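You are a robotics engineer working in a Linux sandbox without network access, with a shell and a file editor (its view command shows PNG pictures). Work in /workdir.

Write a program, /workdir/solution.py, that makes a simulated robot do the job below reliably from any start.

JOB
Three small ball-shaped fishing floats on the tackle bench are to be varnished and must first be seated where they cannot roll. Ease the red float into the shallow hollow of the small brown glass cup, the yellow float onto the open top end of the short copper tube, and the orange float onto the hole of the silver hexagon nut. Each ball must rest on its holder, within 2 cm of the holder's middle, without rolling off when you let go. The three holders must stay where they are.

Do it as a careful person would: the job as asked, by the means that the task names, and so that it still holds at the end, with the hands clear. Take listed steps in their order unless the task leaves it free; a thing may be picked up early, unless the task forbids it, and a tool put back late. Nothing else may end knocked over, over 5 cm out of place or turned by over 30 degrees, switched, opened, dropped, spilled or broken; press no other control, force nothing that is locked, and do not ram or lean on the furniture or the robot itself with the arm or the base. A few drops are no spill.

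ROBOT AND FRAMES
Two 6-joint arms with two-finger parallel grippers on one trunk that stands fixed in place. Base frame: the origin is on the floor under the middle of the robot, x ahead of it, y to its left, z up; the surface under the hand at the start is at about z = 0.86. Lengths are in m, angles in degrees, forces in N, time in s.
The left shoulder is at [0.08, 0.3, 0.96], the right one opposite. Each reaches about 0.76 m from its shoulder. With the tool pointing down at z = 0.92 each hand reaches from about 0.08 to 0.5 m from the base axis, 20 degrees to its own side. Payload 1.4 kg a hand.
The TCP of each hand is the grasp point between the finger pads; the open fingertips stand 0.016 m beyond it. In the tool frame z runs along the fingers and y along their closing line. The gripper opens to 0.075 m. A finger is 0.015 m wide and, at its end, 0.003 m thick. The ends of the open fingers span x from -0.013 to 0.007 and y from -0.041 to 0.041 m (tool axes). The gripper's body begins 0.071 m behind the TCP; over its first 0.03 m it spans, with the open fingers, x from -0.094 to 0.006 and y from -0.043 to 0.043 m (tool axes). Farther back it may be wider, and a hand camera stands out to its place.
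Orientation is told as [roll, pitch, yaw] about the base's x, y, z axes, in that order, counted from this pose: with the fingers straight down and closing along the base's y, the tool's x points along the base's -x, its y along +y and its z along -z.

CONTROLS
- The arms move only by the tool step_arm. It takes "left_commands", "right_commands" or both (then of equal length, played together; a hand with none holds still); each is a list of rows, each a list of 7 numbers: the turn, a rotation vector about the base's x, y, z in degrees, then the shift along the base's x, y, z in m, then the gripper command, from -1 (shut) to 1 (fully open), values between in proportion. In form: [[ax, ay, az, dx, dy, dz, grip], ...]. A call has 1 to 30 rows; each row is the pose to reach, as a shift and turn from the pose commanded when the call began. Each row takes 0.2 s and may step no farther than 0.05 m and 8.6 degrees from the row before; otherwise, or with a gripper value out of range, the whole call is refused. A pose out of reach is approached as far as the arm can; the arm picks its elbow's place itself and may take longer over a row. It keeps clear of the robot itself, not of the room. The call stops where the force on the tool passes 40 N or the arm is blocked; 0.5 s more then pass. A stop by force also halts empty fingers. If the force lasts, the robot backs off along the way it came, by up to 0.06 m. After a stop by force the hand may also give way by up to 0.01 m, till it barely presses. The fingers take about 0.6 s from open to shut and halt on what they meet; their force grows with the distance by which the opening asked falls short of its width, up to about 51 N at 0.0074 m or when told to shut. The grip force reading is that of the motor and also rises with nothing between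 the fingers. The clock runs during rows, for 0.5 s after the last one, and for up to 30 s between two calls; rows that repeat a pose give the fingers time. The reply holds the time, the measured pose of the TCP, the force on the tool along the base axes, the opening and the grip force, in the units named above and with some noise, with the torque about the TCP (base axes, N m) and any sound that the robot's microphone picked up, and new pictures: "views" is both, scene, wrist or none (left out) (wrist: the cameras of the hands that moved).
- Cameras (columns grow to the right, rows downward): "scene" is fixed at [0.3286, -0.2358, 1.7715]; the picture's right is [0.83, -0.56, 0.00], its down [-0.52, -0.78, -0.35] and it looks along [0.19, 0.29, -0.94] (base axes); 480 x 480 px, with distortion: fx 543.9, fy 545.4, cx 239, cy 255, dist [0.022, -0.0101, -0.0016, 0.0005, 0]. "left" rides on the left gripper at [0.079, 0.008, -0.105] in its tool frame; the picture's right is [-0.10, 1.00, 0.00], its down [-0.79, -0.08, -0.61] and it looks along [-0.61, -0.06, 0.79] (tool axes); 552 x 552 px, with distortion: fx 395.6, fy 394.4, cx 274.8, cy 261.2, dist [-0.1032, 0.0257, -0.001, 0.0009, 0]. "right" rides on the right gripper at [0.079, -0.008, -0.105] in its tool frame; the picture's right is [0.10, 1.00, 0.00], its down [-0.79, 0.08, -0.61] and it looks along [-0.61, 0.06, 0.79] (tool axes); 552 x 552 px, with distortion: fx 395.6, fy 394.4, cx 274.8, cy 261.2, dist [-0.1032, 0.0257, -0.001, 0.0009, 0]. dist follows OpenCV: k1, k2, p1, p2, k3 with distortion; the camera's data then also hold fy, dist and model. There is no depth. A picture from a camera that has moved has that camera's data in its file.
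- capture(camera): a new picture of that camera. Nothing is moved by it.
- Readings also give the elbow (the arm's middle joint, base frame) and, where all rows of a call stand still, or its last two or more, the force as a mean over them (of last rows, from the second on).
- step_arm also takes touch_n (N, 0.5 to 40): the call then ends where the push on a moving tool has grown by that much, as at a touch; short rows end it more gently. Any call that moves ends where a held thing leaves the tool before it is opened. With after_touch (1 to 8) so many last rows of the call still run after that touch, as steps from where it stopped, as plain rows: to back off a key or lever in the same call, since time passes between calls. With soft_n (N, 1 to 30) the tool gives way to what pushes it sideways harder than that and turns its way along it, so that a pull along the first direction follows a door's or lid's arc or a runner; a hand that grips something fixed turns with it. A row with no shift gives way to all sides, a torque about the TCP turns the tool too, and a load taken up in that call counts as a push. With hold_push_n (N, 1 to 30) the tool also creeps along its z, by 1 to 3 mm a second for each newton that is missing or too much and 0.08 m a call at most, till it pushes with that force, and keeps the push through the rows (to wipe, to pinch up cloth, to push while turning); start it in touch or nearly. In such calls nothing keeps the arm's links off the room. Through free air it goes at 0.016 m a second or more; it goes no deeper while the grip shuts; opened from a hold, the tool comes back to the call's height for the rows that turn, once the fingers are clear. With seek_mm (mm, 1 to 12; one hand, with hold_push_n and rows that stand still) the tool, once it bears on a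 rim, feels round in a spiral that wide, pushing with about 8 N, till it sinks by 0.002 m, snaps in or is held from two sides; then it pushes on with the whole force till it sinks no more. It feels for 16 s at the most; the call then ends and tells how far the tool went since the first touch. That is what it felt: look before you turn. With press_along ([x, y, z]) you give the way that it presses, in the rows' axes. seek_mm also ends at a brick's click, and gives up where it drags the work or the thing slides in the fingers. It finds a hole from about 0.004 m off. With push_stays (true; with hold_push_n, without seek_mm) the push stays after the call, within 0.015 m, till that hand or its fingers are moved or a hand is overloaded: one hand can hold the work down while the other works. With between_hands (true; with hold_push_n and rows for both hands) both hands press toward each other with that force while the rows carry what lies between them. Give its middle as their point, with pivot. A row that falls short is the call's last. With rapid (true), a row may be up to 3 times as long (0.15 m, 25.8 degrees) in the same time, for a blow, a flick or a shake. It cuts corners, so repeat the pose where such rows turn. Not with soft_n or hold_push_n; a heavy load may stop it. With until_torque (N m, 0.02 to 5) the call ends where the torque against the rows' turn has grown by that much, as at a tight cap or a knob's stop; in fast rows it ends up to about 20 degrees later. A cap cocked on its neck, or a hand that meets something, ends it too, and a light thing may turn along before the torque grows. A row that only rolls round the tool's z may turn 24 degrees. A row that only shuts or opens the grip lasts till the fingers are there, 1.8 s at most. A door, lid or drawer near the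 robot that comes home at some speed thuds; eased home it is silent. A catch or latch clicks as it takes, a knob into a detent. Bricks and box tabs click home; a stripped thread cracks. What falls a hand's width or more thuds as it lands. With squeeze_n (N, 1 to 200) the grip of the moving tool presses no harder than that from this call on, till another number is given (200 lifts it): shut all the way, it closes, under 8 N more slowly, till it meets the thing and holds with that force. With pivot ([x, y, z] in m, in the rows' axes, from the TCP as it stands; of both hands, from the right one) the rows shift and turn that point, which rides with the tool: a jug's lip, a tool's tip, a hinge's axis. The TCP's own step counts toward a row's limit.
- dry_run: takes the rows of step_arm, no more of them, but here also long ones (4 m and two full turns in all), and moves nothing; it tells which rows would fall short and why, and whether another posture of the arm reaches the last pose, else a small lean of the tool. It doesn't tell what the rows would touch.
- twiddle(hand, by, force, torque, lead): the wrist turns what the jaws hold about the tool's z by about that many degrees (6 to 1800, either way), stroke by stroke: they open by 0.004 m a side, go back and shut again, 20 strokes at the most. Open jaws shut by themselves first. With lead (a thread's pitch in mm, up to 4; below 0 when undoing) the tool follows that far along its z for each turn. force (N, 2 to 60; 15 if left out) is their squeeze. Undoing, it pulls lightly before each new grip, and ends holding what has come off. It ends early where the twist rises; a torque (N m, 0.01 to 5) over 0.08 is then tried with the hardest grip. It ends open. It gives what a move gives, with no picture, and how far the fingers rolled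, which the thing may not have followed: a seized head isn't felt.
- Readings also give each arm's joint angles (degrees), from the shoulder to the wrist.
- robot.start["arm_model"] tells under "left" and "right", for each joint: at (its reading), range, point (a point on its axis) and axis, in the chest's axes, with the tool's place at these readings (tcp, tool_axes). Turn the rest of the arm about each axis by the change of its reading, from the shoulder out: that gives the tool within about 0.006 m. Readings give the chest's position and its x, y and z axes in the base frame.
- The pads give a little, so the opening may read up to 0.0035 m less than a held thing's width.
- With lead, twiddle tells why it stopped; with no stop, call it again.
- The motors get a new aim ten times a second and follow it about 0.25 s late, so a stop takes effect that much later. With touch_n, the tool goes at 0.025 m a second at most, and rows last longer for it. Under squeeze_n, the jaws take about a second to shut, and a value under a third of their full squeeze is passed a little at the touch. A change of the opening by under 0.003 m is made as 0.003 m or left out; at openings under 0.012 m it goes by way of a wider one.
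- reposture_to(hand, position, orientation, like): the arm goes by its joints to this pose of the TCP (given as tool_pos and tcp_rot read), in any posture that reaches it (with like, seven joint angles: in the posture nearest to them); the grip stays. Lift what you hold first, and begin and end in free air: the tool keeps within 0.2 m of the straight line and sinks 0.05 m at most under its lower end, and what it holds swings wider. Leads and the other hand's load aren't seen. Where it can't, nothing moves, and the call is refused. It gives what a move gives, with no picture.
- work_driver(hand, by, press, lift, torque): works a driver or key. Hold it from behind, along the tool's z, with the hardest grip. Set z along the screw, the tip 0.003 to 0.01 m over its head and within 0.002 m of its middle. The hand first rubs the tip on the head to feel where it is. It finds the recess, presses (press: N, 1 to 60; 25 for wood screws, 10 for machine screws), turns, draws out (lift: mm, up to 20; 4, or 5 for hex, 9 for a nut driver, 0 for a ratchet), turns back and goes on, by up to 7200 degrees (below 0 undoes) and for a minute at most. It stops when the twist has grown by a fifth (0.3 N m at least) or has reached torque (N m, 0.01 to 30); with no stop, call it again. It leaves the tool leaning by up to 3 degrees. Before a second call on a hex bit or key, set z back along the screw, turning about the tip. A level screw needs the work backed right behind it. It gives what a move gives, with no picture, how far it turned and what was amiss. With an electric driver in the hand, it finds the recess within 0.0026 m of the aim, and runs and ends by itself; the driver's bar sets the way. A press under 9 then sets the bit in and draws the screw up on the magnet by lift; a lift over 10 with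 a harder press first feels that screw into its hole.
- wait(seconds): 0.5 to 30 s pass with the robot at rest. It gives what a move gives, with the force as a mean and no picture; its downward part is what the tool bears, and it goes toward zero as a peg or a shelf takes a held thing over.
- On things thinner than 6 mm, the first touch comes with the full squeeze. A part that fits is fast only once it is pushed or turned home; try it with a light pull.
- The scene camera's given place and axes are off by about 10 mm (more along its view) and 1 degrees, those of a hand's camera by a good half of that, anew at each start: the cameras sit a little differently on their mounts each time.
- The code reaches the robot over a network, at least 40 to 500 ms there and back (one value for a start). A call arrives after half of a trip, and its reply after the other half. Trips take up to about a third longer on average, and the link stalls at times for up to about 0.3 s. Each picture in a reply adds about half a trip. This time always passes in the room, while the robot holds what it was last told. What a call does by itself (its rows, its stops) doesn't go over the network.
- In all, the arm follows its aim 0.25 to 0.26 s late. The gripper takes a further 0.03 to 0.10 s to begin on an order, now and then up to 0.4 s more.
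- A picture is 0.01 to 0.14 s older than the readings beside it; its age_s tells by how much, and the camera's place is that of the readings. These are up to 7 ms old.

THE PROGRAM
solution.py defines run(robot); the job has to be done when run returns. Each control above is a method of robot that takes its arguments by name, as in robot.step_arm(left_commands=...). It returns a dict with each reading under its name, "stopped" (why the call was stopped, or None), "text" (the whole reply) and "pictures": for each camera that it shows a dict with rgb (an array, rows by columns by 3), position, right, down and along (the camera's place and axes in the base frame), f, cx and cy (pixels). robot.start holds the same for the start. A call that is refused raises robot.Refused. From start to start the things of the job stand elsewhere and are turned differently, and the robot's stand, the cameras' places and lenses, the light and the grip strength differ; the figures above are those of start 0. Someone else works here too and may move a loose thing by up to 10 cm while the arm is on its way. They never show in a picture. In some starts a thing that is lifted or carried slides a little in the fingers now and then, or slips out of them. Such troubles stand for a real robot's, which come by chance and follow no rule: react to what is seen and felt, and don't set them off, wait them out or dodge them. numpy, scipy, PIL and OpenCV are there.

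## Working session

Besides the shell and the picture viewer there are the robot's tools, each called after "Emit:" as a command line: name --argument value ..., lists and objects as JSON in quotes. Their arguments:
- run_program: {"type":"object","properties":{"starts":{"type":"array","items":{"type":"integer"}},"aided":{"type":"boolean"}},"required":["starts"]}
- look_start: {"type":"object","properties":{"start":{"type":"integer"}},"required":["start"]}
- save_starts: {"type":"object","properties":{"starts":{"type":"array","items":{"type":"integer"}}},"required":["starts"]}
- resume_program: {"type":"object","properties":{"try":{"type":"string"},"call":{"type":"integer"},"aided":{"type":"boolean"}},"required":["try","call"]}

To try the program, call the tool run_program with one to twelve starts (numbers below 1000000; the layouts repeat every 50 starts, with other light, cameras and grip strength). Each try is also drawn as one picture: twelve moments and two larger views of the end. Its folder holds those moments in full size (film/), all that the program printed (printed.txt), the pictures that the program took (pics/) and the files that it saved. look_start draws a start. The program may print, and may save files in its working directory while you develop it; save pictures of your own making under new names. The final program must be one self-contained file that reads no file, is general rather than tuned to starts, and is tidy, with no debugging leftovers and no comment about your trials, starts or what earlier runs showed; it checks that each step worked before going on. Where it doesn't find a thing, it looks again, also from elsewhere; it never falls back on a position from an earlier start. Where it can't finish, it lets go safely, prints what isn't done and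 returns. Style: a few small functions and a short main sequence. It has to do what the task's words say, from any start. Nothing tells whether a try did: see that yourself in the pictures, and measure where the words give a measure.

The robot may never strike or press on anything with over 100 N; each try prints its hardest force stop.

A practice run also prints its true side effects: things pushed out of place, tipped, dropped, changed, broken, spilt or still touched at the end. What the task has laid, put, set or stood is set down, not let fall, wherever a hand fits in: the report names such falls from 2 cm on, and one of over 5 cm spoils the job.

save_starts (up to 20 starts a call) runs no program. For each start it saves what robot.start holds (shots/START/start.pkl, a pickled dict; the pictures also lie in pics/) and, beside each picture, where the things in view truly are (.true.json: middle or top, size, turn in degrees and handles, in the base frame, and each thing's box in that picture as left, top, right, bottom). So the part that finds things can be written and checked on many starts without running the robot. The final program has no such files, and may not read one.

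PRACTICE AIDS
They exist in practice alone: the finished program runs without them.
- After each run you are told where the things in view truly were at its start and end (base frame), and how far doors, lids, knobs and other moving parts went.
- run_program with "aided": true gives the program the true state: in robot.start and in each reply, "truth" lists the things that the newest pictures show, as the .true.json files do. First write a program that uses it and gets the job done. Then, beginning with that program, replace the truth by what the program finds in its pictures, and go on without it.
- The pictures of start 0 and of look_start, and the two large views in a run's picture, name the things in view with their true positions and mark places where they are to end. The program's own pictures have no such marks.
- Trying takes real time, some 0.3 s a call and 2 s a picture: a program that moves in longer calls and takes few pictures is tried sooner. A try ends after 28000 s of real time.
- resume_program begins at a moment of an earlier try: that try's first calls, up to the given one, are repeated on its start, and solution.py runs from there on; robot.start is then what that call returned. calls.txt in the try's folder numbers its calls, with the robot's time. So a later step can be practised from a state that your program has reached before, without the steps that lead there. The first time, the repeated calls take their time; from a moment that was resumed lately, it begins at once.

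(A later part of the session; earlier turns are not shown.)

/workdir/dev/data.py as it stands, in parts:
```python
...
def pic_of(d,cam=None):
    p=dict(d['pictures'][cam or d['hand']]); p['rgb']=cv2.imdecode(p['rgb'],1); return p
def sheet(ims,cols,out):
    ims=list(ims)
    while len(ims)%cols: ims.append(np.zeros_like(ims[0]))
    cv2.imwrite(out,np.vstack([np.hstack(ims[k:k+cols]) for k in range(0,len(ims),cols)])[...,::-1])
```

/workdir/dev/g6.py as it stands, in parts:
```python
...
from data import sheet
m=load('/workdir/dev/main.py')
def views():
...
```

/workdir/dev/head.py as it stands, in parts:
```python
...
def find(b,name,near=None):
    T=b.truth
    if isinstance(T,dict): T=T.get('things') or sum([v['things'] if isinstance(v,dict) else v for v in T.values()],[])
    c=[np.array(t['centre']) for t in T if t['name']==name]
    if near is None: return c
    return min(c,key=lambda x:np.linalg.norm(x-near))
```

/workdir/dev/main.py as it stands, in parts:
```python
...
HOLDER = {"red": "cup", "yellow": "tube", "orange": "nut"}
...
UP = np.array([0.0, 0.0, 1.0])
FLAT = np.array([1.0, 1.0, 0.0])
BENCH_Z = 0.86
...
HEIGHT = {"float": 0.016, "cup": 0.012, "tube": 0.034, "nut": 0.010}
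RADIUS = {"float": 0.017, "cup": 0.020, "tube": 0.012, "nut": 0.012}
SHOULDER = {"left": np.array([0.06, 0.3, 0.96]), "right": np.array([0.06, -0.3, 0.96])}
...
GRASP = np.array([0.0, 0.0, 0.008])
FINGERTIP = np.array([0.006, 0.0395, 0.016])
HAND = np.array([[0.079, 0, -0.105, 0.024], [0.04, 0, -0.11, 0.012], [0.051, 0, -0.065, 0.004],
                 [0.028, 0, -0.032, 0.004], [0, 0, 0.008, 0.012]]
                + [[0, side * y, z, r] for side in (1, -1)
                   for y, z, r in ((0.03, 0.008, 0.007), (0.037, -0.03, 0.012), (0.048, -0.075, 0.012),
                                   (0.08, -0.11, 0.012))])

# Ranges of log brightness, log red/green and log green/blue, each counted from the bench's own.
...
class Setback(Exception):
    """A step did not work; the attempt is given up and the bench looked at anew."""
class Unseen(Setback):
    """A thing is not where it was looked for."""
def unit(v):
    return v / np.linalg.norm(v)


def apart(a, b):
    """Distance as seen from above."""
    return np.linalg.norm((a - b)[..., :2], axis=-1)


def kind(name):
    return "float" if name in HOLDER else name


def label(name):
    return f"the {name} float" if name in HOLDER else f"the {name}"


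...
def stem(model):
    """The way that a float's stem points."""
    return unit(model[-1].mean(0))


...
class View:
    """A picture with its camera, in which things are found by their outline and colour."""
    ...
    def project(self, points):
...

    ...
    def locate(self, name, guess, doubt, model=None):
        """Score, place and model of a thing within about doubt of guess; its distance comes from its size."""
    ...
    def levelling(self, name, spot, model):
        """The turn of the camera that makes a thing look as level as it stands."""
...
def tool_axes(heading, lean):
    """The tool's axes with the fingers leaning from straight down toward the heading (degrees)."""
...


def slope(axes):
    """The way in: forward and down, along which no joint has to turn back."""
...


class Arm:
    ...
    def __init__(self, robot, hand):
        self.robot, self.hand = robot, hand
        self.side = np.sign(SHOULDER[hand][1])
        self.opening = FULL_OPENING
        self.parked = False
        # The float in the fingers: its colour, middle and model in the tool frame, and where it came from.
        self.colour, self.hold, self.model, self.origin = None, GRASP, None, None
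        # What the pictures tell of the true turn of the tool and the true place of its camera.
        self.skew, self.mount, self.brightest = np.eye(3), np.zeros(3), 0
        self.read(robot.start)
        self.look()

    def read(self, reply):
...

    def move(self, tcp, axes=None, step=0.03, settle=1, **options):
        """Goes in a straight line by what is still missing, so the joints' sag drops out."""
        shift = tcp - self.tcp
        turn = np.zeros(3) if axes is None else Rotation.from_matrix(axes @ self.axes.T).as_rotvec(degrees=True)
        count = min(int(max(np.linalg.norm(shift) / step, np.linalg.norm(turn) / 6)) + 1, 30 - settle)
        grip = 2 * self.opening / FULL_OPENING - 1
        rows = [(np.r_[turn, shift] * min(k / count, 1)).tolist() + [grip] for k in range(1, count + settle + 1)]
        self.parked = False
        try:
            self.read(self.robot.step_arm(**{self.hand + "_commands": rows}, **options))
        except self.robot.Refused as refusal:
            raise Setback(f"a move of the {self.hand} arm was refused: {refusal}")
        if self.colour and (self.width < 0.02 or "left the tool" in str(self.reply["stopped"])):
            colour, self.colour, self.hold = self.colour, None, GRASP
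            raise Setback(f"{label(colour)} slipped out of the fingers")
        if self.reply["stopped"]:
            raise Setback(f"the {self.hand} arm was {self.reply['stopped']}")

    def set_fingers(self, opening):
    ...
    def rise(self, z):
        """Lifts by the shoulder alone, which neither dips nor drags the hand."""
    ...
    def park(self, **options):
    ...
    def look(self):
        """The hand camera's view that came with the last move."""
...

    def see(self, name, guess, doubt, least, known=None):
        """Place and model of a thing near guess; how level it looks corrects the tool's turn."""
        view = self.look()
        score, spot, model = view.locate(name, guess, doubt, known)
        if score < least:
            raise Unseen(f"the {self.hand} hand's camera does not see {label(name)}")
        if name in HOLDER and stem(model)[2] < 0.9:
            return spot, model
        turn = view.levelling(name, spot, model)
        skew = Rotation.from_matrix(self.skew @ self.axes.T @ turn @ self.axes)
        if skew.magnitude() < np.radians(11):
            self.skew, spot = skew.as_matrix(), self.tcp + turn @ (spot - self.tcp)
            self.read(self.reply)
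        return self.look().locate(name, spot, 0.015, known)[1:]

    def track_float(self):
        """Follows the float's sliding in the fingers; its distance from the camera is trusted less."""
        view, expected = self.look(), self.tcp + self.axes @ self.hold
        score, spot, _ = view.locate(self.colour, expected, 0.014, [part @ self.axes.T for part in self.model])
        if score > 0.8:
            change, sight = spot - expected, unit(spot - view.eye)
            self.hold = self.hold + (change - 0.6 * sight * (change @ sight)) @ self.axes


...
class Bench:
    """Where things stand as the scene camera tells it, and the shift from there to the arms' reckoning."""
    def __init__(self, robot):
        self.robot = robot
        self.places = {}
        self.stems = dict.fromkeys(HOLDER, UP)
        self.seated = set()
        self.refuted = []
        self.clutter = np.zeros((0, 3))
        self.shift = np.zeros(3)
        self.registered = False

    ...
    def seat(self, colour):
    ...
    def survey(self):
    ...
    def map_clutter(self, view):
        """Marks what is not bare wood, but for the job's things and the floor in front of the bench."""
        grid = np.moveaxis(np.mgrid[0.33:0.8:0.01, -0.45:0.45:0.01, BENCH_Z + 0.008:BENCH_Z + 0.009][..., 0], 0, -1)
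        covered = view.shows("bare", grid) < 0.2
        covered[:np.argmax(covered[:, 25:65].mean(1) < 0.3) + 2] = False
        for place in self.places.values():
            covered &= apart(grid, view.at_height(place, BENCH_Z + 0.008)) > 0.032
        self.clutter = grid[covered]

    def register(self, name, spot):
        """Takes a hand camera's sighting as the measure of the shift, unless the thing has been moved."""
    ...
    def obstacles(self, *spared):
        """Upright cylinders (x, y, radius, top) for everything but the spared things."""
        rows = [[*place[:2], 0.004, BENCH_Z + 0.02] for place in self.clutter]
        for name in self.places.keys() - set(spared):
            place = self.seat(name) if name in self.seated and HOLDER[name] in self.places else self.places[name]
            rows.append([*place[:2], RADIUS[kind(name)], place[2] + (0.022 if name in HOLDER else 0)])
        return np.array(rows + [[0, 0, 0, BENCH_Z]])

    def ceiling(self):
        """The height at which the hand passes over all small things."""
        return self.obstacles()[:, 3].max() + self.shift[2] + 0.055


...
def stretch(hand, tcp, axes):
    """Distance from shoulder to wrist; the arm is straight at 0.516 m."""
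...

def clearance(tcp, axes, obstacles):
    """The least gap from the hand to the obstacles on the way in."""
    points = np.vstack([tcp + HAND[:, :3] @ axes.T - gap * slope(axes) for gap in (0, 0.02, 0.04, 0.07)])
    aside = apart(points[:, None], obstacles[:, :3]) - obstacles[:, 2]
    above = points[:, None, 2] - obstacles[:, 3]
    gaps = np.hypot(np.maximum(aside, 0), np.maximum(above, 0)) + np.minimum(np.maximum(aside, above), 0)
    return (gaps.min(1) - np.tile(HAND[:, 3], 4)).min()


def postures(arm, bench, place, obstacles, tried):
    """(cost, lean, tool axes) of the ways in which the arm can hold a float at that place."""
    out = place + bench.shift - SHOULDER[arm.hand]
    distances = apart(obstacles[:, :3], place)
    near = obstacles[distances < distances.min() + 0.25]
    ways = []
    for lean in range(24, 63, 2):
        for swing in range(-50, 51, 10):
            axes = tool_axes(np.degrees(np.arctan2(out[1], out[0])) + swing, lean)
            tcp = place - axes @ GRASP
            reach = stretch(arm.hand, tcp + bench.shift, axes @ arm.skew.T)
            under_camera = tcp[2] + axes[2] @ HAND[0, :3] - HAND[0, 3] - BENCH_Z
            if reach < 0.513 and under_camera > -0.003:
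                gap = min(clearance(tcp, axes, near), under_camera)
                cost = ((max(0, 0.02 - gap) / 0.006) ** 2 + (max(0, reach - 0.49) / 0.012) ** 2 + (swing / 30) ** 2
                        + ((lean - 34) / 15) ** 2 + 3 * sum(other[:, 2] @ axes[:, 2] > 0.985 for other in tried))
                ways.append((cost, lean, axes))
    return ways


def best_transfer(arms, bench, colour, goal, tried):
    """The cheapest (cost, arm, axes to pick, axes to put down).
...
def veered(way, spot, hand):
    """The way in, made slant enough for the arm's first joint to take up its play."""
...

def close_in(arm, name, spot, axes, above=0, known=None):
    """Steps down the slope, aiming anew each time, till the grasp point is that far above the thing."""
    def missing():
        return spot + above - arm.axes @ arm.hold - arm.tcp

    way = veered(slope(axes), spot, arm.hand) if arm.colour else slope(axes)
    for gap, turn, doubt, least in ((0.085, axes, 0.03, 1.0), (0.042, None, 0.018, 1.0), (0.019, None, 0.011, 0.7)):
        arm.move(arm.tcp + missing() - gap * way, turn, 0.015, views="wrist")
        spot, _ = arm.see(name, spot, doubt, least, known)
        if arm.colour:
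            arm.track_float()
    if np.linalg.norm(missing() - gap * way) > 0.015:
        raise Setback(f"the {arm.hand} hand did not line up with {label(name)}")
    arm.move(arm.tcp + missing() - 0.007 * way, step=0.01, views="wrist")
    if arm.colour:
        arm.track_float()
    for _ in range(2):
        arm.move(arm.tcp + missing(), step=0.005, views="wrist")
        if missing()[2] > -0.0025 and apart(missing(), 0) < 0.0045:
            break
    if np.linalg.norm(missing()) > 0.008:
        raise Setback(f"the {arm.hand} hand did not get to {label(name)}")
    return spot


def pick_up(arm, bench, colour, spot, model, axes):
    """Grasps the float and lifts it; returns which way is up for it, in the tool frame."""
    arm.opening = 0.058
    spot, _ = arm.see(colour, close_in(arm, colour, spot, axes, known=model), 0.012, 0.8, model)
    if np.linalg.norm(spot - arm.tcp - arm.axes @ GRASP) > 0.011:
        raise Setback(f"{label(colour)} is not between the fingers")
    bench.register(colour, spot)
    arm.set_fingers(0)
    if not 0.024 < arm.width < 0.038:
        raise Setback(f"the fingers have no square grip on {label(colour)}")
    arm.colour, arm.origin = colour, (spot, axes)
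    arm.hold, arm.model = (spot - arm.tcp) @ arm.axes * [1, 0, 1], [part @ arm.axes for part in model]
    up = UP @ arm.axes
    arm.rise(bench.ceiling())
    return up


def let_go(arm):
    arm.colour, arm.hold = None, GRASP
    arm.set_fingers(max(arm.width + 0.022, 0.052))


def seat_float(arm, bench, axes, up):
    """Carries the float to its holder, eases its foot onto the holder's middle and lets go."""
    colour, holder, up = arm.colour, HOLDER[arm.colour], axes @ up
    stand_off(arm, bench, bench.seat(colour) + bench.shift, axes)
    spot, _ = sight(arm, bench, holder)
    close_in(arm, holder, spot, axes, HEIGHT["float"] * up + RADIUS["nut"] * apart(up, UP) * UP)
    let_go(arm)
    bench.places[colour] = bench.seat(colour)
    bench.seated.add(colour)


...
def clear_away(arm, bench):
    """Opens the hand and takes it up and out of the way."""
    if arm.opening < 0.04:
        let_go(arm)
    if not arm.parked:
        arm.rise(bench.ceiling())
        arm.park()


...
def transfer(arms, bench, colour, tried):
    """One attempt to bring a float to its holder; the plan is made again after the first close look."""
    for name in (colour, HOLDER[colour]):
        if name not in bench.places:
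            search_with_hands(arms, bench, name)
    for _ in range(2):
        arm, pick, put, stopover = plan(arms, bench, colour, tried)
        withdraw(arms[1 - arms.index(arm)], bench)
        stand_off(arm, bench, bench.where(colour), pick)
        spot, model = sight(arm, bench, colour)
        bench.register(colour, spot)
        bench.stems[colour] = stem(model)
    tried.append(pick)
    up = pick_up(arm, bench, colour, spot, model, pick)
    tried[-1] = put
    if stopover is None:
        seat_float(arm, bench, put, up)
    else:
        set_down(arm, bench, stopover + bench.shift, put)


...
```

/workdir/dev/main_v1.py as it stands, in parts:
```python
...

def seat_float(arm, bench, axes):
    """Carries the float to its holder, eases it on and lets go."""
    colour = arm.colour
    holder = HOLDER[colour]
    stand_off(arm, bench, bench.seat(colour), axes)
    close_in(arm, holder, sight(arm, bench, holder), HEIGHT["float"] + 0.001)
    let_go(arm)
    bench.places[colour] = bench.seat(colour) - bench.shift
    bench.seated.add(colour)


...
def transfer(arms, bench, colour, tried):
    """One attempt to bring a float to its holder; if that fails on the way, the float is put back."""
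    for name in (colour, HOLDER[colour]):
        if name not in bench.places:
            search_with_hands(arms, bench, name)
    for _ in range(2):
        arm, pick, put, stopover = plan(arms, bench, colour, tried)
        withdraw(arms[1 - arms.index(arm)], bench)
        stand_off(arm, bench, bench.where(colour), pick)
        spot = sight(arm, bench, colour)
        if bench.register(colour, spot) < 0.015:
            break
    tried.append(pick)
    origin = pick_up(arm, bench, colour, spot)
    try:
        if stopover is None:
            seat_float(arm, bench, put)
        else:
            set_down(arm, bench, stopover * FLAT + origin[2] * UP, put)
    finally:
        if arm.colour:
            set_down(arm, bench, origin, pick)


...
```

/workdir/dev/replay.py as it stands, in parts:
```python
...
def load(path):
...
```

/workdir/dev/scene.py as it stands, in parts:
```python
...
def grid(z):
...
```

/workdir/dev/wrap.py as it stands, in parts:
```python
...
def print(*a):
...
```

```bash
cd /workdir && export OMP_NUM_THREADS=1 OPENBLAS_NUM_THREADS=1; python - <<'E'
import pickle,numpy as np
np.set_printoptions(precision=1,suppress=True,linewidth=220,formatter={'float':lambda v:'%5.1f'%v})
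A=pickle.load(open('dev/occ.pkl','rb'))
for r in sorted((r for r in A if r[2]=='nut' and r[3]>=3),key=lambda r:r[4][0,0]): print(r[0][4:],r[1],r[3],'%.2f'%r[4][0,0],r[4][0,2:],end=' | ')
s=open('dev/main.py').read()
def rep(old,new):
    global s
    assert s.count(old)==1,old
    s=s.replace(old,new)
rep('''HAND = np.array([[0.079, 0, -0.105, 0.024], [0.04, 0, -0.11, 0.012], [0.051, 0, -0.065, 0.004],
                 [0.028, 0, -0.032, 0.004], [0, 0, 0.008, 0.012]]
                + [[0, side * y, z, r] for side in (1, -1)
                   for y, z, r in ((0.03, 0.008, 0.007), (0.037, -0.03, 0.012), (0.048, -0.075, 0.012),
                                   (0.08, -0.11, 0.012))])
''','''HAND = np.array([[0.085, 0, -0.113, 0.015], [0.04, 0, -0.11, 0.012], [0.051, 0, -0.065, 0.004],
                 [0.028, 0, -0.032, 0.004], [0, 0, 0.008, 0.012]]
                + [[x, side * y, z, r] for side in (1, -1)
                   for x, y, z, r in ((0, 0.03, 0.008, 0.007), (0, 0.037, -0.03, 0.012), (0, 0.048, -0.075, 0.012),
                                      (-0.035, 0.048, -0.07, 0.012), (0, 0.08, -0.11, 0.012))])
''')
rep('''        # The float in the fingers: its colour, middle and model in the tool frame, and where it came from.
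        self.colour, self.hold, self.model, self.origin = None, GRASP, None, None
''','''        # The float in the fingers: its colour; its middle, upright and model in the tool frame; its origin.
        self.colour, self.hold, self.up, self.model, self.origin = None, GRASP, None, None, None
''')
rep('''    def move(self, tcp, axes=None''','''    def aim(self, axes):
        """From the TCP to the point that is to meet a thing: the grasp point, or the held float's foot."""
        if not self.colour:
            return axes @ GRASP
        up = axes @ self.up
        return axes @ self.hold - HEIGHT["float"] * up - RADIUS["nut"] * apart(up, UP) * UP

    def move(self, tcp, axes=None''')
rep('''    def see(self, name, guess, doubt, least, known=None):
        """Place and model of a thing near guess; how level it looks corrects the tool's turn."""
        view = self.look()
        score, spot, model = view.locate(name, guess, doubt, known)
        if score < least:
            raise Unseen(f"the {self.hand} hand's camera does not see {label(name)}")
        if name in HOLDER and stem(model)[2] < 0.9:
            return spot, model
        turn = view.levelling(name, spot, model)
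''','''    def find(self, name, guess, doubt, least, known):
        score, spot, model = self.look().locate(name, guess, doubt, known)
        if score < least:
            raise Unseen(f"the {self.hand} hand's camera does not see {label(name)}")
        return score, spot, model

    def see(self, name, guess, doubt, least, known=None):
        """Place and model of a thing near guess; how level it looks corrects the tool's turn."""
        score, spot, model = self.find(name, guess, doubt, least, known)
        if score < 1.5 or name in HOLDER and stem(model)[2] < 0.9:
            return spot, model
        turn = self.look().levelling(name, spot, model)
''')
rep('''    def track_float(self):''','''    def follow(self, name, spot, least, known):
        """A thing's place from close by; it stays as it was where the held float hides too much."""
        score, seen, _ = self.find(name, spot, 0.011, least, known)
        return spot + (seen - spot) * np.clip((score - 1.1) / 0.5, 0, 0.75)

    def track_float(self):''')
rep('''        self.clutter = np.zeros((0, 3))
''','''        self.clutter = np.zeros((0, 4))
''')
rep('''        """Marks what is not bare wood, but for the job's things and the floor in front of the bench."""
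''','''        """Marks what is not bare wood, but for the job's things and the floor; what is bulky may be tall."""
''')
rep('''        self.clutter = grid[covered]
''','''        disc = cv2.getStructuringElement(cv2.MORPH_ELLIPSE, (7, 7))
        bulky = cv2.morphologyEx(np.uint8(covered), cv2.MORPH_OPEN, disc)
        self.clutter = np.dstack([grid[..., :2], 0.004 + 0.008 * bulky, BENCH_Z + 0.02 + 0.15 * bulky])[covered]
''')
rep('''        rows = [[*place[:2], 0.004, BENCH_Z + 0.02] for place in self.clutter]
''','''        rows = list(self.clutter)
''')
rep('''        return self.obstacles()[:, 3].max() + self.shift[2] + 0.055
''','''        return self.obstacles()[len(self.clutter):, 3].max(initial=BENCH_Z + 0.034) + self.shift[2] + 0.055
''')
rep('''def clearance(tcp, axes, obstacles):
    """The least gap from the hand to the obstacles on the way in."""
    points = np.vstack([tcp + HAND[:, :3] @ axes.T - gap * slope(axes) for gap in (0, 0.02, 0.04, 0.07)])
''','''def under_camera(height, axes):
    """The gap from the hand camera down to the bench with the TCP that high above it."""
    return height + axes[2] @ HAND[0, :3] - HAND[0, 3]


def clearance(tcp, axes, obstacles):
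    """The least gap from the hand to the obstacles on the way in."""
    points = np.vstack([tcp + HAND[:, :3] @ axes.T - gap * slope(axes) for gap in (0, 0.02, 0.04, 0.07, 0.1)])
''')
rep("np.tile(HAND[:, 3], 4)","np.tile(HAND[:, 3], 5)")
rep('''    for lean in range(24, 63, 2):''','''    for lean in range(24, 65, 2):''')
rep('''            under_camera = tcp[2] + axes[2] @ HAND[0, :3] - HAND[0, 3] - BENCH_Z
            if reach < 0.513 and under_camera > -0.003:
                gap = min(clearance(tcp, axes, near), under_camera)
''','''            below = under_camera(tcp[2] - BENCH_Z, axes)
            if reach < 0.535 and below > -0.001:
                gap = min(clearance(tcp, axes, near), below + 0.005)
''')
a=s.index('def close_in('); b=s.index('def let_go(')
s=s[:a]+'''def advance(arm, name, spot, back, axes):
    """One step of the way in, ending back short of the thing; the tool leans further if its reach asks for it."""
    for _ in range(10):
        tcp, leant = spot - arm.aim(axes), axes @ Rotation.from_euler("y", -1, degrees=True).as_matrix()
        height = tcp[2] - spot[2] + HEIGHT[kind(name)]
        if stretch(arm.hand, tcp, axes @ arm.skew.T) > 0.51 and under_camera(height, leant) > 0.001:
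            axes = leant
    step = min(0.005 + 0.55 * np.linalg.norm(back), 0.015)
    arm.move(spot - arm.aim(axes) - back, axes, step, views="wrist")
    if arm.colour:
        arm.track_float()


def close_in(arm, name, spot, axes, known=None):
    """Steps down the slope to a thing, aiming anew by the hand camera after each step."""
    way = veered(slope(axes), spot, arm.hand) if arm.colour else slope(axes)
    for gap, doubt in ((0.085, 0.03), (0.042, 0.018)):
        advance(arm, name, spot, gap * way, axes)
        spot, _ = arm.see(name, spot, doubt, 1.0, known)
        axes = arm.axes
    for gap, least in ((0.019, 0.7), (0.007, 0), (0, 0), (0, 0)):
        advance(arm, name, spot, gap * way, arm.axes)
        spot = arm.follow(name, spot, least, known)
        missing = spot - arm.aim(arm.axes) - arm.tcp
        if np.linalg.norm(missing - gap * way) > 0.016:
            break
        if gap == 0 and missing[2] > -0.0025 and apart(missing, 0) < 0.0045:
            break
    if np.linalg.norm(missing) > 0.008:
        raise Setback(f"the {arm.hand} hand did not get to {label(name)}")
    return spot


def pick_up(arm, bench, colour, spot, model, axes):
    """Grasps the float and lifts it."""
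    arm.opening = 0.058
    _, spot, _ = arm.find(colour, close_in(arm, colour, spot, axes, model), 0.012, 0.8, model)
    if np.linalg.norm(spot - arm.tcp - arm.aim(arm.axes)) > 0.011:
        raise Setback(f"{label(colour)} is not between the fingers")
    bench.register(colour, spot)
    arm.set_fingers(0)
    if not 0.024 < arm.width < 0.038:
        raise Setback(f"the fingers have no square grip on {label(colour)}")
    arm.colour, arm.origin = colour, (spot, arm.axes)
    arm.hold, arm.up = (spot - arm.tcp) @ arm.axes * [1, 0, 1], UP @ arm.axes
    arm.model = [part @ arm.axes for part in model]
    arm.rise(bench.ceiling())


'''+s[b:]
rep('''def seat_float(arm, bench, axes, up):''','''def seat_float(arm, bench, axes):''')
rep('''    colour, holder, up = arm.colour, HOLDER[arm.colour], axes @ up
''','''    colour, holder = arm.colour, HOLDER[arm.colour]
''')
rep('''    close_in(arm, holder, spot, axes, HEIGHT["float"] * up + RADIUS["nut"] * apart(up, UP) * UP)
''','''    close_in(arm, holder, spot, axes)
''')
rep('''    up = pick_up(arm,''','''    pick_up(arm,''')
rep('''seat_float(arm, bench, put, up)''','''seat_float(arm, bench, put)''')
rep('''    """Opens the hand and takes it up and out of the way."""''','''    """Opens the hand and takes it up, back the way it came and aside."""''')
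rep('''        arm.rise(bench.ceiling())
        arm.park()
''','''        arm.rise(bench.ceiling())
        if arm.tcp[0] > 0.52:
            arm.move(arm.tcp - (arm.tcp[0] - 0.47) * unit(arm.axes[:, 2] * FLAT) + 0.015 * UP)
        arm.park()
''')
open('dev/main.py','w').write(s)
import sys; sys.path.insert(0,'dev'); import main as M
ax=M.tool_axes(0,40); l=ax@M.Rotation.from_euler("y",-1,degrees=True).as_matrix(); print('\nlean',np.degrees(np.arccos(-l[2,2])))
E
cat dev/s3.py
```

```text
start11 62 5 0.67 [ -5.7  -0.3   1.4] | start17 88 5 0.73 [  2.0   1.9   2.8] | start17 87 4 0.78 [  5.2   0.1   6.4] | start11 61 4 0.80 [  2.0  -0.1   8.4] | start9 66 4 0.81 [ -1.1  -0.4   2.4] | start16 45 4 0.84 [  0.8  -0.8   4.7] | start10 89 5 0.91 [ -1.0   1.6  -0.3] | start10 68 3 0.93 [ -1.6  -0.6   2.0] | start10 70 5 1.01 [  0.7   0.4  -0.2] | start1 76 5 1.07 [ -0.4   0.4  -0.2] | start3 96 4 1.09 [ -0.8   0.8   0.2] | start9 67 5 1.10 [  0.9   0.4  -0.9] | start1 75 4 1.10 [ -0.9   0.3  -0.0] | start14 67 5 1.14 [  0.7   0.1   0.3] | start15 58 3 1.15 [ -1.6  -0.5   2.1] | start14 66 4 1.16 [ -1.1   0.0   0.3] | start15 59 4 1.21 [  1.3   0.0  -0.5] | start16 46 5 1.22 [  1.5   0.6  -0.7] | start10 88 4 1.26 [  0.6   0.5  -1.4] | start13 60 4 1.26 [ -1.7   0.2   0.5] | start15 60 5 1.27 [ -2.2  -1.2   1.9] | start13 61 5 1.28 [  1.6   0.4  -0.8] | start3 97 5 1.31 [  0.7   0.0  -0.2] | start8 58 5 1.34 [  1.5   0.3  -1.0] | start10 69 4 1.34 [  0.3   0.7   0.0] | start8 56 3 1.38 [  1.9   0.3  -0.9] | start14 65 3 1.40 [ -0.2   0.4   0.2] | start10 87 3 1.47 [ -0.2   1.0  -1.3] | start18 75 5 1.56 [  1.2   0.4  -1.4] | start11 60 3 1.61 [ -0.7   2.1   0.0] | start18 74 4 1.62 [  0.2   0.2  -0.5] | start9 65 3 1.66 [  0.1   0.2   0.1] | start17 86 3 1.74 [  0.5   0.1   0.1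] | start13 59 3 1.87 [ -0.1   0.6   0.6] | start8 57 4 1.95 [ -0.4   0.3  -0.3] | start16 44 3 1.96 [  1.0  -0.3  -0.9] | start3 95 3 2.09 [ -0.8   0.7   0.1] | start1 74 3 2.12 [ -0.9   0.3  -1.0] | start18 73 3 2.21 [ -0.0   0.4   0.3] | 
lean 40.999999999999986
from main import *
import main,cam,glob,data,sys,time
from multiprocessing import Pool
class R:
    def __init__(s,p): s.p=p
    def capture(s,camera): return {'pictures':{'scene':s.p}}
def one(s):
    st,T=cam.load(s); b=Bench(R(st['pictures']['scene'])); H=[]
    old=main.assign
    def spy(h): H.extend(h); return old(h)
    main.assign=spy; b.survey(); main.assign=old
    E={n:b.places[n][:2]-T[n]['centre'][:2] for n in b.places}; m=np.median(list(E.values()),0)
    bad=[n for n in TINTS if n not in E or np.linalg.norm(E[n]-m)>.014]
    good={n:max([h[0] for h in H if h[1]==n and apart(h[2],np.array(T[n]['centre'])+[*m,0])<.014],default=0) for n in TINTS}
    fal={n:max([h[0] for h in H if h[1]==n and min(apart(h[2],np.array(t['centre'])+[*m,0]) for t in T.values())>.03],default=0) for n in TINTS}
    return s,bad,good,fal
if __name__=='__main__':
    cv2.setNumThreads(1); t=time.time()
    out=Pool(2).map(one,sorted(int(f.split('/')[-2]) for f in glob.glob('/workdir/shots/*/start.pkl')))
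    print('bad',[(s,b) for s,b,_,_ in out if b],(time.time()-t)*2/len(out))
    for n in TINTS: print(n,'weak',sorted((round(float(g[n]),1),s) for s,_,g,_ in out)[:5],'false',sorted((round(float(f[n]),1),s) for s,_,_,f in out)[::-1][:5])
```

```bash
cd /workdir/dev && export OMP_NUM_THREADS=1 OPENBLAS_NUM_THREADS=1; sed -i 's/(score - 1.1) \/ 0.5/(score - 1.0) \/ 0.5/' main.py && cat > pl.py <<'E'
from main import *
import main,cam,glob,data,sys,time,json
from multiprocessing import Pool
class R:
    def __init__(s,p): s.p=p
    def capture(s,camera): return {'pictures':{'scene':s.p}}
class A:
    def __init__(s,h): s.hand=h; s.skew=np.eye(3)
def hl(R): return np.degrees(np.arctan2(R[1,2],R[0,2])),np.degrees(np.arccos(-R[2,2]))
def one(s):
    st,T=cam.load(s); b=Bench(R(st['pictures']['scene'])); b.survey()
    E=np.median([np.array(T[n]['centre'])[:2]-b.places[n][:2] for n in b.places],0); b.shift=np.r_[E,0]
    v=View(st['pictures']['scene']); im=st['pictures']['scene']['rgb'].copy()
    for c in b.clutter:
        p=v.project(np.r_[c[:2],BENCH_Z+.008]); cv2.circle(im,tuple(int(x) for x in p),1,(255,0,255) if c[3]>1 else (0,255,0),-1)
    J=json.load(open(glob.glob(f'../shots/{s}/pics/*scene.true.json')[0])); J=J if isinstance(J,list) else J.get('things',J)
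    kn=[t['handles'][0] for t in J if t['name']=='spooler crank']
    arms=[A('left'),A('right')]; out=[]; t0=time.time()
    for c in HOLDER:
        cost,arm,pick,put=best_transfer(arms,b,c,b.seat(c),[])
        if arm is None: out.append((c,cost,'')); continue
        tcp=b.seat(c)+b.shift-put@GRASP
        k=clearance(tcp,put,np.array([[*kn[0][:2],.0125,1.03]])) if kn else 1
        az=b.seat(c)+b.shift-SHOULDER[arm.hand]
        out.append((c,cost,'%s %4.1f pick h%3.0f l%2.0f put sw%3.0f l%2.0f r%.3f knob %3.0f'%(arm.hand[0],cost,*hl(pick),hl(put)[0]-np.degrees(np.arctan2(az[1],az[0])),hl(put)[1],stretch(arm.hand,tcp,put),k*1000)))
        b.seated.add(c); b.places[c]=b.seat(c)
    return s,out,im,time.time()-t0
if __name__=='__main__':
    cv2.setNumThreads(1)
    S=sorted((int(f.split('/')[-2]) for f in glob.glob('/workdir/shots/*/start.pkl')),key=lambda s:(s%50,s))
    out=Pool(2).map(one,S)
    for s,o,_,t in out:
        if s<50 or max(x[1] for x in o)>8: print('%3d'%s,' | '.join(x[2] for x in o))
    print(np.mean([o[3] for o in out]))
    data.sheet([cv2.resize(o[2],(330,330),interpolation=cv2.INTER_AREA) for o in out if o[0]<50],5,'v.png')
E
python pl.py
```

```text
  0 l  0.1 pick h-28 l34 put sw  0 l34 r0.479 knob 127 | l  7.0 pick h-32 l40 put sw 50 l40 r0.492 knob  63 | r 46.0 pick h-45 l46 put sw-20 l44 r0.435 knob 408
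100 l  0.2 pick h-28 l34 put sw  0 l34 r0.475 knob 126 | l  9.8 pick h-32 l24 put sw 20 l24 r0.511 knob  33 | r 17.9 pick h-45 l54 put sw  0 l54 r0.392 knob 441
150 l  0.1 pick h-28 l34 put sw  0 l34 r0.475 knob 127 | l 10.1 pick h-22 l42 put sw 50 l42 r0.480 knob  66 | r 14.4 pick h-25 l54 put sw  0 l54 r0.391 knob 441
200 l  0.2 pick h-28 l34 put sw  0 l34 r0.475 knob 126 | l 21.4 pick h-32 l36 put sw 50 l36 r0.496 knob  65 | r 15.3 pick h-25 l52 put sw-10 l52 r0.402 knob 421
  1 l  0.5 pick h -5 l36 put sw  0 l36 r0.490 knob 193 | l  0.4 pick h-25 l38 put sw 10 l38 r0.495 knob  42 | r  0.1 pick h 11 l34 put sw  0 l34 r0.472 knob 400
  2 r  0.0 pick h 34 l34 put sw  0 l34 r0.445 knob 401 | l  3.7 pick h-42 l42 put sw 50 l42 r0.449 knob 150 | r  4.2 pick h-38 l40 put sw  0 l40 r0.490 knob 454
152 r  0.0 pick h 34 l34 put sw  0 l34 r0.445 knob 401 | l  1.5 pick h-42 l24 put sw  0 l24 r0.474 knob  98 | r 13.1 pick h  1 l44 put sw-30 l44 r0.495 knob 397
202 r  0.0 pick h 34 l34 put sw -0 l34 r0.444 knob 1000 | r  8.6 pick h 39 l52 put sw -0 l56 r0.507 knob 1000 | r  1.1 pick h 12 l38 put sw  0 l38 r0.493 knob 1000
  3 r  1.6 pick h 45 l46 put sw-10 l46 r0.493 knob 384 | l  2.8 pick h-36 l50 put sw 10 l50 r0.498 knob  99 | r  2.2 pick h -3 l48 put sw  0 l48 r0.492 knob 461
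  4 l 10.9 pick h-28 l40 put sw  0 l40 r0.489 knob  95 | l  8.6 pick h-20 l34 put sw  0 l34 r0.428 knob 161 | l  0.0 pick h-35 l34 put sw  0 l34 r0.446 knob 297
104 l  8.7 pick h-28 l40 put sw -0 l40 r0.493 knob 1000 | l  8.7 pick h-20 l34 put sw 10 l34 r0.431 knob 1000 | l  0.0 pick h-35 l34 put sw  0 l34 r0.446 knob 1000
154 l  8.0 pick h-28 l40 put sw  0 l40 r0.490 knob  92 | l  9.1 pick h-20 l32 put sw 20 l32 r0.442 knob 186 | l  0.0 pick h-35 l34 put sw  0 l34 r0.448 knob 298
204 l  8.6 pick h-28 l38 put sw -0 l40 r0.499 knob  95 | l  7.3 pick h-20 l34 put sw  0 l34 r0.434 knob 156 | l  0.0 pick h-35 l34 put sw  0 l34 r0.447 knob 299
  5 l  0.0 pick h-51 l34 put sw -0 l34 r0.439 knob 118 | l 46.9 pick h-34 l38 put sw 30 l38 r0.322 knob 156 | r  0.0 pick h 29 l34 put sw  0 l34 r0.488 knob 423
105 l  0.0 pick h-51 l34 put sw  0 l34 r0.442 knob 117 | l 46.2 pick h-34 l46 put sw 40 l46 r0.312 knob 149 | r  0.0 pick h 29 l34 put sw -0 l34 r0.486 knob 424
155 l  0.0 pick h-51 l34 put sw  0 l34 r0.437 knob 122 | l 47.1 pick h-34 l36 put sw 20 l36 r0.319 knob 160 | r  0.5 pick h 29 l36 put sw-20 l36 r0.487 knob 392
205 l  0.0 pick h-51 l34 put sw  0 l34 r0.439 knob 116 | l 48.4 pick h-34 l36 put sw 30 l36 r0.327 knob 157 | r  0.0 pick h 29 l34 put sw -0 l34 r0.491 knob 424
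  6 r  0.3 pick h 27 l38 put sw-10 l38 r0.492 knob 329 | l  0.9 pick h-37 l40 put sw 10 l40 r0.493 knob  64 | r  2.8 pick h -1 l42 put sw-40 l42 r0.492 knob 360
  7 l  0.2 pick h-40 l38 put sw  0 l38 r0.444 knob 150 | l  0.2 pick h-30 l36 put sw 10 l36 r0.493 knob  80 | r  2.7 pick h 21 l42 put sw-40 l42 r0.429 knob 416
107 l  1.6 pick h-40 l38 put sw 30 l36 r0.470 knob 184 | l  8.9 pick h-11 l44 put sw 50 l46 r0.507 knob 111 | r  1.8 pick h 22 l36 put sw-40 l36 r0.447 knob 415
  8 l  0.0 pick h-53 l34 put sw -0 l34 r0.380 knob 263 | l 48.4 pick h-41 l42 put sw 50 l44 r0.397 knob  86 | r 47.4 pick h 16 l28 put sw-50 l28 r0.450 knob 425
108 r  0.0 pick h 36 l34 put sw  0 l34 r0.378 knob 342 | l 50.2 pick h -1 l34 put sw-10 l34 r0.385 knob  74 | r 24.9 pick h 26 l52 put sw-50 l56 r0.378 knob 408
158 l  0.0 pick h-53 l34 put sw -0 l34 r0.378 knob 262 | l 49.6 pick h -1 l26 put sw-40 l26 r0.436 knob  44 | r 44.6 pick h 26 l48 put sw-50 l48 r0.396 knob 406
208 l  0.0 pick h-53 l34 put sw -0 l34 r0.378 knob 262 | l 49.2 pick h-11 l24 put sw-50 l24 r0.455 knob  32 | r 35.6 pick h 26 l38 put sw-50 l38 r0.423 knob 423
  9 r  4.2 pick h-13 l48 put sw  0 l48 r0.495 knob 359 | l  0.5 pick h-16 l38 put sw 10 l38 r0.483 knob  16 | r  0.0 pick h 20 l34 put sw  0 l34 r0.463 knob 387
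 10 l  0.0 pick h-48 l34 put sw  0 l34 r0.483 knob 209 | l  1.3 pick h-33 l42 put sw 20 l42 r0.496 knob  -1 | l  1.7 pick h-57 l48 put sw  0 l48 r0.490 knob 379
 11 l  0.3 pick h-40 l40 put sw  0 l40 r0.492 knob 167 | l  0.2 pick h-26 l32 put sw 10 l32 r0.435 knob 239 | r  1.0 pick h 24 l34 put sw-30 l34 r0.410 knob 509
 12 l  0.5 pick h-37 l40 put sw-10 l40 r0.490 knob 1000 | l  0.9 pick h-28 l44 put sw -0 l44 r0.489 knob 1000 | r  7.2 pick h 13 l52 put sw  0 l54 r0.497 knob 1000
 13 l  0.9 pick h-34 l44 put sw  0 l44 r0.489 knob 239 | l  6.1 pick h-42 l50 put sw  0 l54 r0.504 knob 157 | r  0.0 pick h 23 l34 put sw  0 l34 r0.455 knob 449
 14 l  0.1 pick h-38 l34 put sw 10 l34 r0.464 knob 157 | l  5.8 pick h-18 l48 put sw  0 l48 r0.491 knob 176 | r  1.6 pick h 10 l34 put sw-30 l34 r0.478 knob 420
 15 l  0.0 pick h-40 l36 put sw  0 l36 r0.486 knob 205 | l  3.5 pick h-36 l42 put sw 50 l42 r0.396 knob 161 | r  0.3 pick h 17 l38 put sw-10 l38 r0.318 knob 506
 16 r 10.1 pick h 23 l52 put sw  0 l56 r0.510 knob 349 | l  3.8 pick h-28 l50 put sw -0 l52 r0.500 knob  82 | l  5.3 pick h-71 l52 put sw  0 l52 r0.462 knob 301
116 r  9.3 pick h 24 l50 put sw  0 l54 r0.516 knob 351 | l  4.4 pick h-28 l50 put sw  0 l52 r0.504 knob  83 | r  0.5 pick h -8 l36 put sw  0 l36 r0.486 knob 377
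166 r  9.4 pick h 23 l50 put sw  0 l54 r0.516 knob 349 | l  4.1 pick h-28 l50 put sw  0 l52 r0.502 knob  82 | r  1.8 pick h-18 l36 put sw  0 l36 r0.487 knob 376
216 r  9.8 pick h 24 l50 put sw  0 l54 r0.517 knob 349 | l  3.8 pick h-28 l50 put sw -0 l52 r0.500 knob  85 | l  4.0 pick h-70 l50 put sw  0 l50 r0.468 knob 302
 17 r  5.1 pick h-30 l50 put sw 20 l50 r0.497 knob 276 | l  3.8 pick h-37 l50 put sw  0 l52 r0.501 knob 113 | l  9.9 pick h-55 l50 put sw-10 l54 r0.507 knob 417
167 r  5.2 pick h-30 l50 put sw 20 l50 r0.498 knob 274 | l  4.0 pick h-37 l50 put sw -0 l52 r0.502 knob 109 | l 11.1 pick h-55 l50 put sw-10 l54 r0.509 knob 419
 18 r  3.6 pick h -3 l50 put sw  0 l52 r0.493 knob 394 | l  0.3 pick h-34 l34 put sw 10 l34 r0.354 knob 193 | r  4.6 pick h 29 l48 put sw  0 l48 r0.494 knob 443
 19 l  0.7 pick h  1 l34 put sw  0 l34 r0.474 knob 143 | l 48.1 pick h-32 l36 put sw 40 l36 r0.420 knob 127 | l  0.0 pick h-36 l34 put sw  0 l34 r0.459 knob 249
119 l  0.5 pick h  1 l32 put sw  0 l32 r0.481 knob 141 | l 46.7 pick h-32 l34 put sw 30 l34 r0.412 knob 130 | l  0.0 pick h-36 l34 put sw -0 l34 r0.459 knob 248
169 l  0.6 pick h  1 l30 put sw  0 l30 r0.490 knob 138 | l 49.0 pick h-32 l32 put sw 40 l32 r0.428 knob 131 | l  0.0 pick h-36 l34 put sw  0 l34 r0.459 knob 248
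219 l  0.4 pick h -9 l32 put sw  0 l32 r0.481 knob 143 | l 46.9 pick h-31 l44 put sw 40 l44 r0.392 knob 130 | l  0.0 pick h-36 l34 put sw  0 l34 r0.458 knob 248
2.317678901553154
```

View /workdir/dev/v.png

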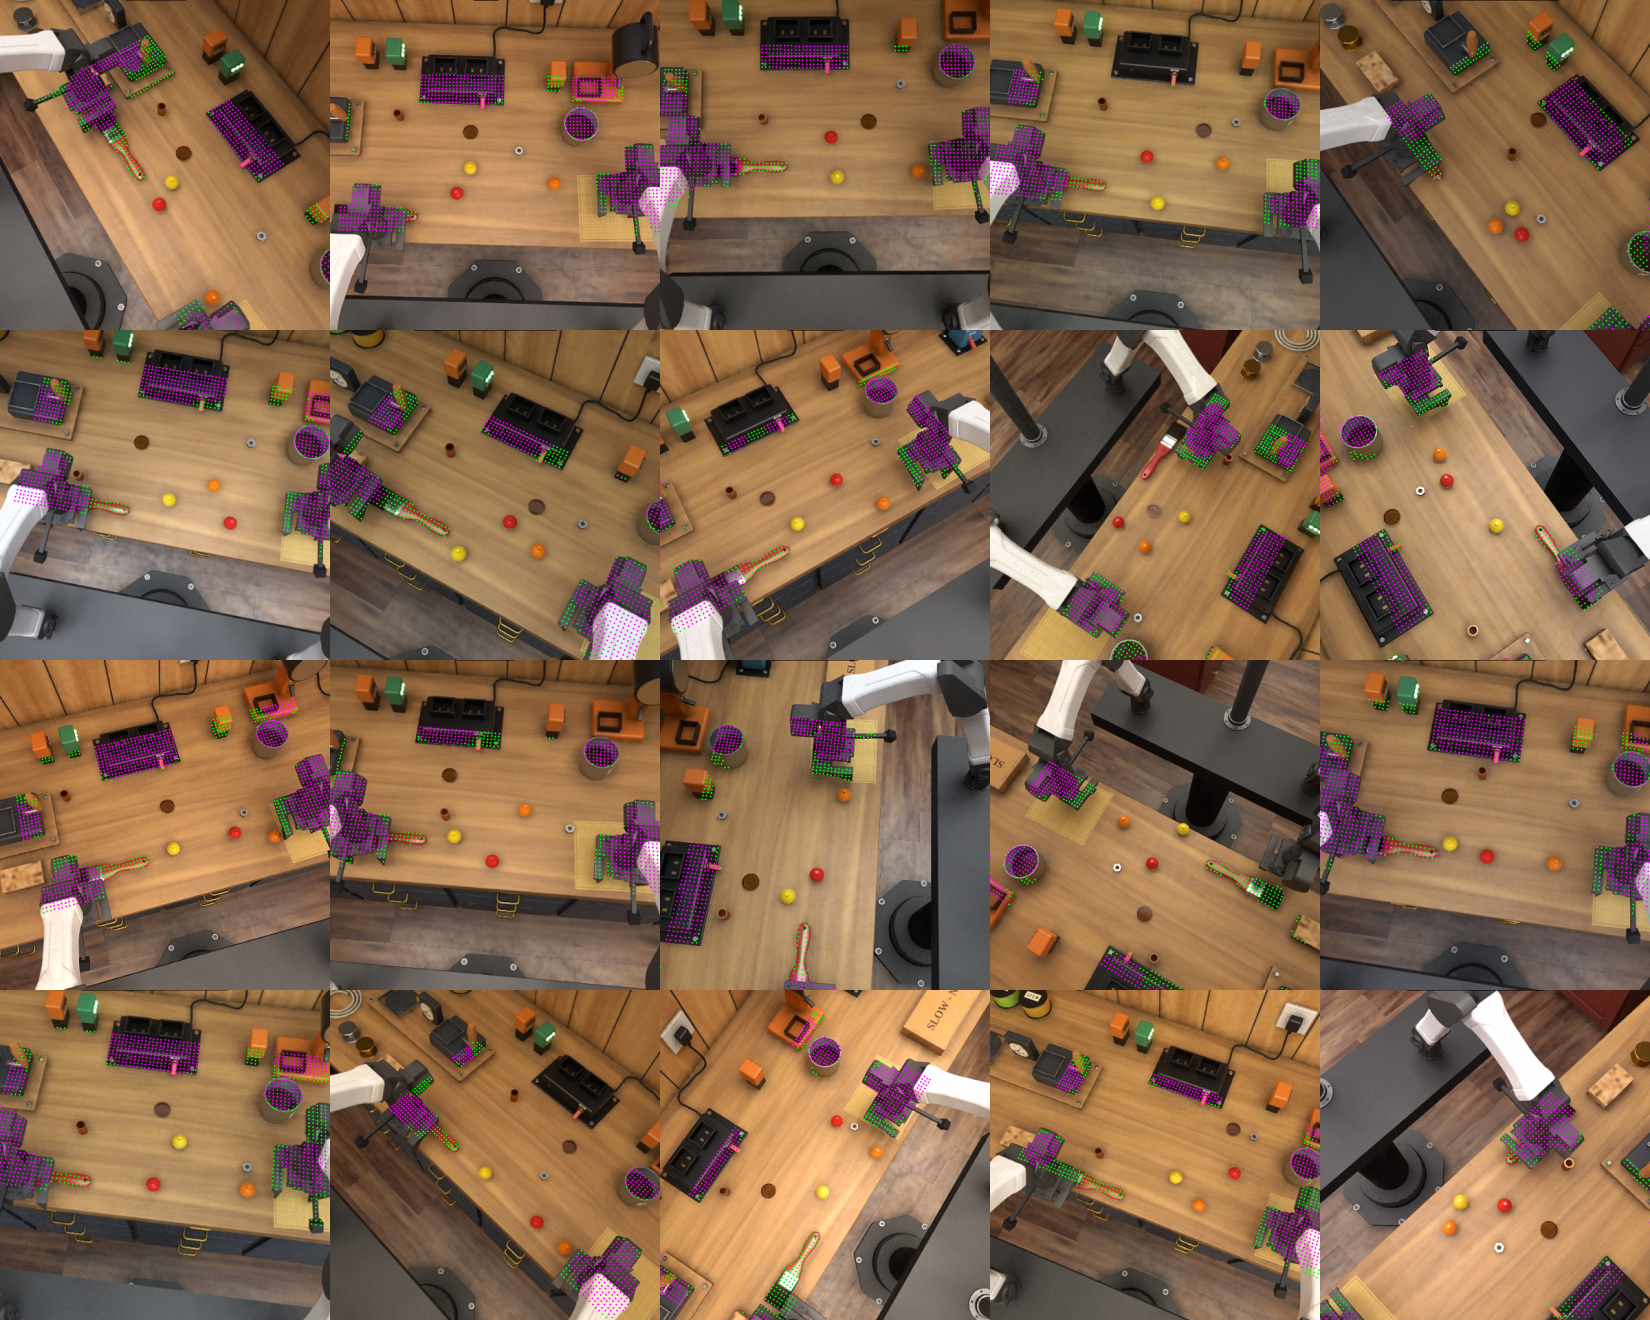

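```bash
cd /workdir/dev && export OMP_NUM_THREADS=1 OPENBLAS_NUM_THREADS=1; python - <<'E'
s=open('main.py').read()
def rep(old,new):
    global s
    assert s.count(old)==1,old
    s=s.replace(old,new)
rep('''        disc = cv2.getStructuringElement(cv2.MORPH_ELLIPSE, (7, 7))
        bulky = cv2.morphologyEx(np.uint8(covered), cv2.MORPH_OPEN, disc)
        self.clutter = np.dstack([grid[..., :2], 0.004 + 0.008 * bulky, BENCH_Z + 0.02 + 0.15 * bulky])[covered]
''','''        solid = cv2.morphologyEx(np.uint8(covered), cv2.MORPH_CLOSE, np.ones((3, 3)))
        bulky = cv2.dilate(cv2.erode(solid, np.ones((8, 8))), np.ones((13, 13)))
        self.clutter = np.dstack([grid[..., :2], 0.004 + 0.016 * bulky, BENCH_Z + 0.02 + 0.15 * bulky])[covered]
''')
rep("-0.45:0.45:0.01, BENCH_Z + 0.008","-0.5:0.5:0.01, BENCH_Z + 0.008")
rep("covered[:, 25:65]","covered[:, 30:70]")
open('main.py','w').write(s)
s=open('pl.py').read()
rep("""    st,T=cam.load(s); b=Bench""","""    L=pickle.load(open(s,'rb')); d=next(d for t,d in L if t.endswith('survey')); st={'pictures':{'scene':data.pic_of(d,'scene')}}
    s=int(s.split('/')[-2].split('start')[1]); T=cam.load(s%50)[1]; b=Bench""")
rep("f'../shots/{s}/","f'../shots/{s%50}/")
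rep("import main,cam","import pickle,main,cam")
rep("""    S=sorted((int(f.split('/')[-2]) for f in glob.glob('/workdir/shots/*/start.pkl')),key=lambda s:(s%50,s))
""","""    S={int(f.split('/')[-2].split('start')[1]):f for p in sys.argv[1:] for f in glob.glob(f'/workdir/runs/{p}/log.pkl')}; S=[S[k] for k in sorted(S)]
""")
rep("if s<50 or max(x[1] for x in o)>8: ","")
rep(" if o[0]<50]","]")
rep("if kn else 1","if kn else 1")
open('pl.py','w').write(s)
E
python pl.py '011_*' '012_*' '014_*'
```

```text
  0 l  0.1 pick h-28 l34 put sw  0 l34 r0.479 knob 127 | l  0.0 pick h-32 l34 put sw  0 l34 r0.469 knob  29 | r 10.0 pick h-44 l52 put sw-10 l52 r0.396 knob 425
  1 l  0.0 pick h-25 l36 put sw  0 l36 r0.490 knob 193 | l  0.2 pick h-25 l38 put sw  0 l38 r0.493 knob  23 | r  0.0 pick h 21 l34 put sw  0 l34 r0.472 knob 400
  2 r  0.0 pick h 34 l34 put sw  0 l34 r0.445 knob 401 | l  0.0 pick h-42 l34 put sw  0 l34 r0.431 knob 109 | r  0.3 pick h 12 l40 put sw  0 l40 r0.490 knob 454
  3 r  1.6 pick h 45 l46 put sw-10 l46 r0.493 knob 384 | l  2.5 pick h-36 l50 put sw  0 l50 r0.495 knob  87 | r  1.8 pick h 17 l48 put sw  0 l48 r0.492 knob 461
  4 l 17.1 pick h-28 l40 put sw  0 l40 r0.489 knob  95 | l  8.6 pick h-20 l34 put sw  0 l34 r0.428 knob 161 | l  0.0 pick h-35 l34 put sw  0 l34 r0.446 knob 297
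  5 l  0.0 pick h-51 l34 put sw -0 l34 r0.439 knob 118 | l  0.0 pick h-34 l34 put sw  0 l34 r0.322 knob 154 | r  0.0 pick h 29 l34 put sw  0 l34 r0.488 knob 423
  6 r  0.3 pick h 27 l38 put sw-10 l38 r0.492 knob 329 | l  0.7 pick h-37 l40 put sw -0 l40 r0.491 knob  56 | r  0.0 pick h 19 l36 put sw  0 l36 r0.484 knob 431
  7 l  0.2 pick h-40 l38 put sw  0 l38 r0.444 knob 150 | l  0.0 pick h-30 l36 put sw  0 l36 r0.491 knob  73 | r  0.0 pick h 21 l34 put sw -0 l34 r0.430 knob 486
  8 l  0.0 pick h-53 l34 put sw  0 l34 r0.381 knob 263 | l  0.1 pick h-41 l34 put sw -0 l34 r0.384 knob  79 | r  1.2 pick h 26 l34 put sw-30 l34 r0.409 knob 453
  9 r  7.6 pick h-13 l48 put sw  0 l48 r0.496 knob 358 | l  0.7 pick h-26 l38 put sw 20 l38 r0.488 knob  22 | r  0.0 pick h 20 l34 put sw  0 l34 r0.463 knob 387
 10 l  0.0 pick h-48 l34 put sw  0 l34 r0.483 knob 209 | l  2.3 pick h-33 l46 put sw 30 l46 r0.491 knob   6 | r  0.0 pick h 10 l34 put sw  0 l34 r0.368 knob 490
 11 l  0.3 pick h-40 l40 put sw  0 l40 r0.492 knob 167 | l  0.0 pick h-26 l34 put sw  0 l34 r0.425 knob 225 | r  0.0 pick h 24 l34 put sw  0 l34 r0.395 knob 555
 12 l  0.5 pick h-37 l40 put sw-10 l40 r0.490 knob 1000 | l  1.1 pick h-18 l44 put sw 10 l44 r0.491 knob 1000 | r  4.7 pick h 13 l50 put sw  0 l52 r0.505 knob 1000
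 13 l  0.9 pick h-34 l44 put sw  0 l44 r0.489 knob 239 | l 16.3 pick h-42 l50 put sw 10 l54 r0.507 knob 175 | r  0.0 pick h 23 l34 put sw  0 l34 r0.455 knob 449
 14 l  0.0 pick h-38 l34 put sw -0 l34 r0.462 knob 143 | l  6.9 pick h-18 l48 put sw 10 l48 r0.494 knob 198 | r  0.0 pick h 20 l34 put sw  0 l34 r0.464 knob 466
 15 l  0.0 pick h-40 l36 put sw -0 l36 r0.486 knob 205 | l  0.0 pick h-36 l34 put sw  0 l34 r0.377 knob 129 | r  0.0 pick h 17 l34 put sw -0 l34 r0.334 knob 514
 16 r 10.1 pick h 23 l52 put sw  0 l56 r0.511 knob 349 | l  3.9 pick h-28 l50 put sw  0 l52 r0.501 knob  82 | r  0.0 pick h 12 l36 put sw  0 l36 r0.487 knob 376
 17 r  5.1 pick h-30 l50 put sw 20 l50 r0.497 knob 276 | l  3.8 pick h-37 l50 put sw  0 l52 r0.501 knob 113 | r  0.0 pick h 17 l34 put sw  0 l34 r0.361 knob 547
 18 r  3.2 pick h 17 l50 put sw  0 l52 r0.493 knob 394 | l  0.0 pick h-34 l34 put sw  0 l34 r0.352 knob 186 | r  5.2 pick h 29 l48 put sw-10 l48 r0.496 knob 425
 19 l  0.0 pick h-19 l34 put sw -0 l34 r0.474 knob 143 | l  0.0 pick h-32 l34 put sw  0 l34 r0.402 knob 120 | l  0.0 pick h-36 l34 put sw  0 l34 r0.459 knob 249
1.8203315019607544
```

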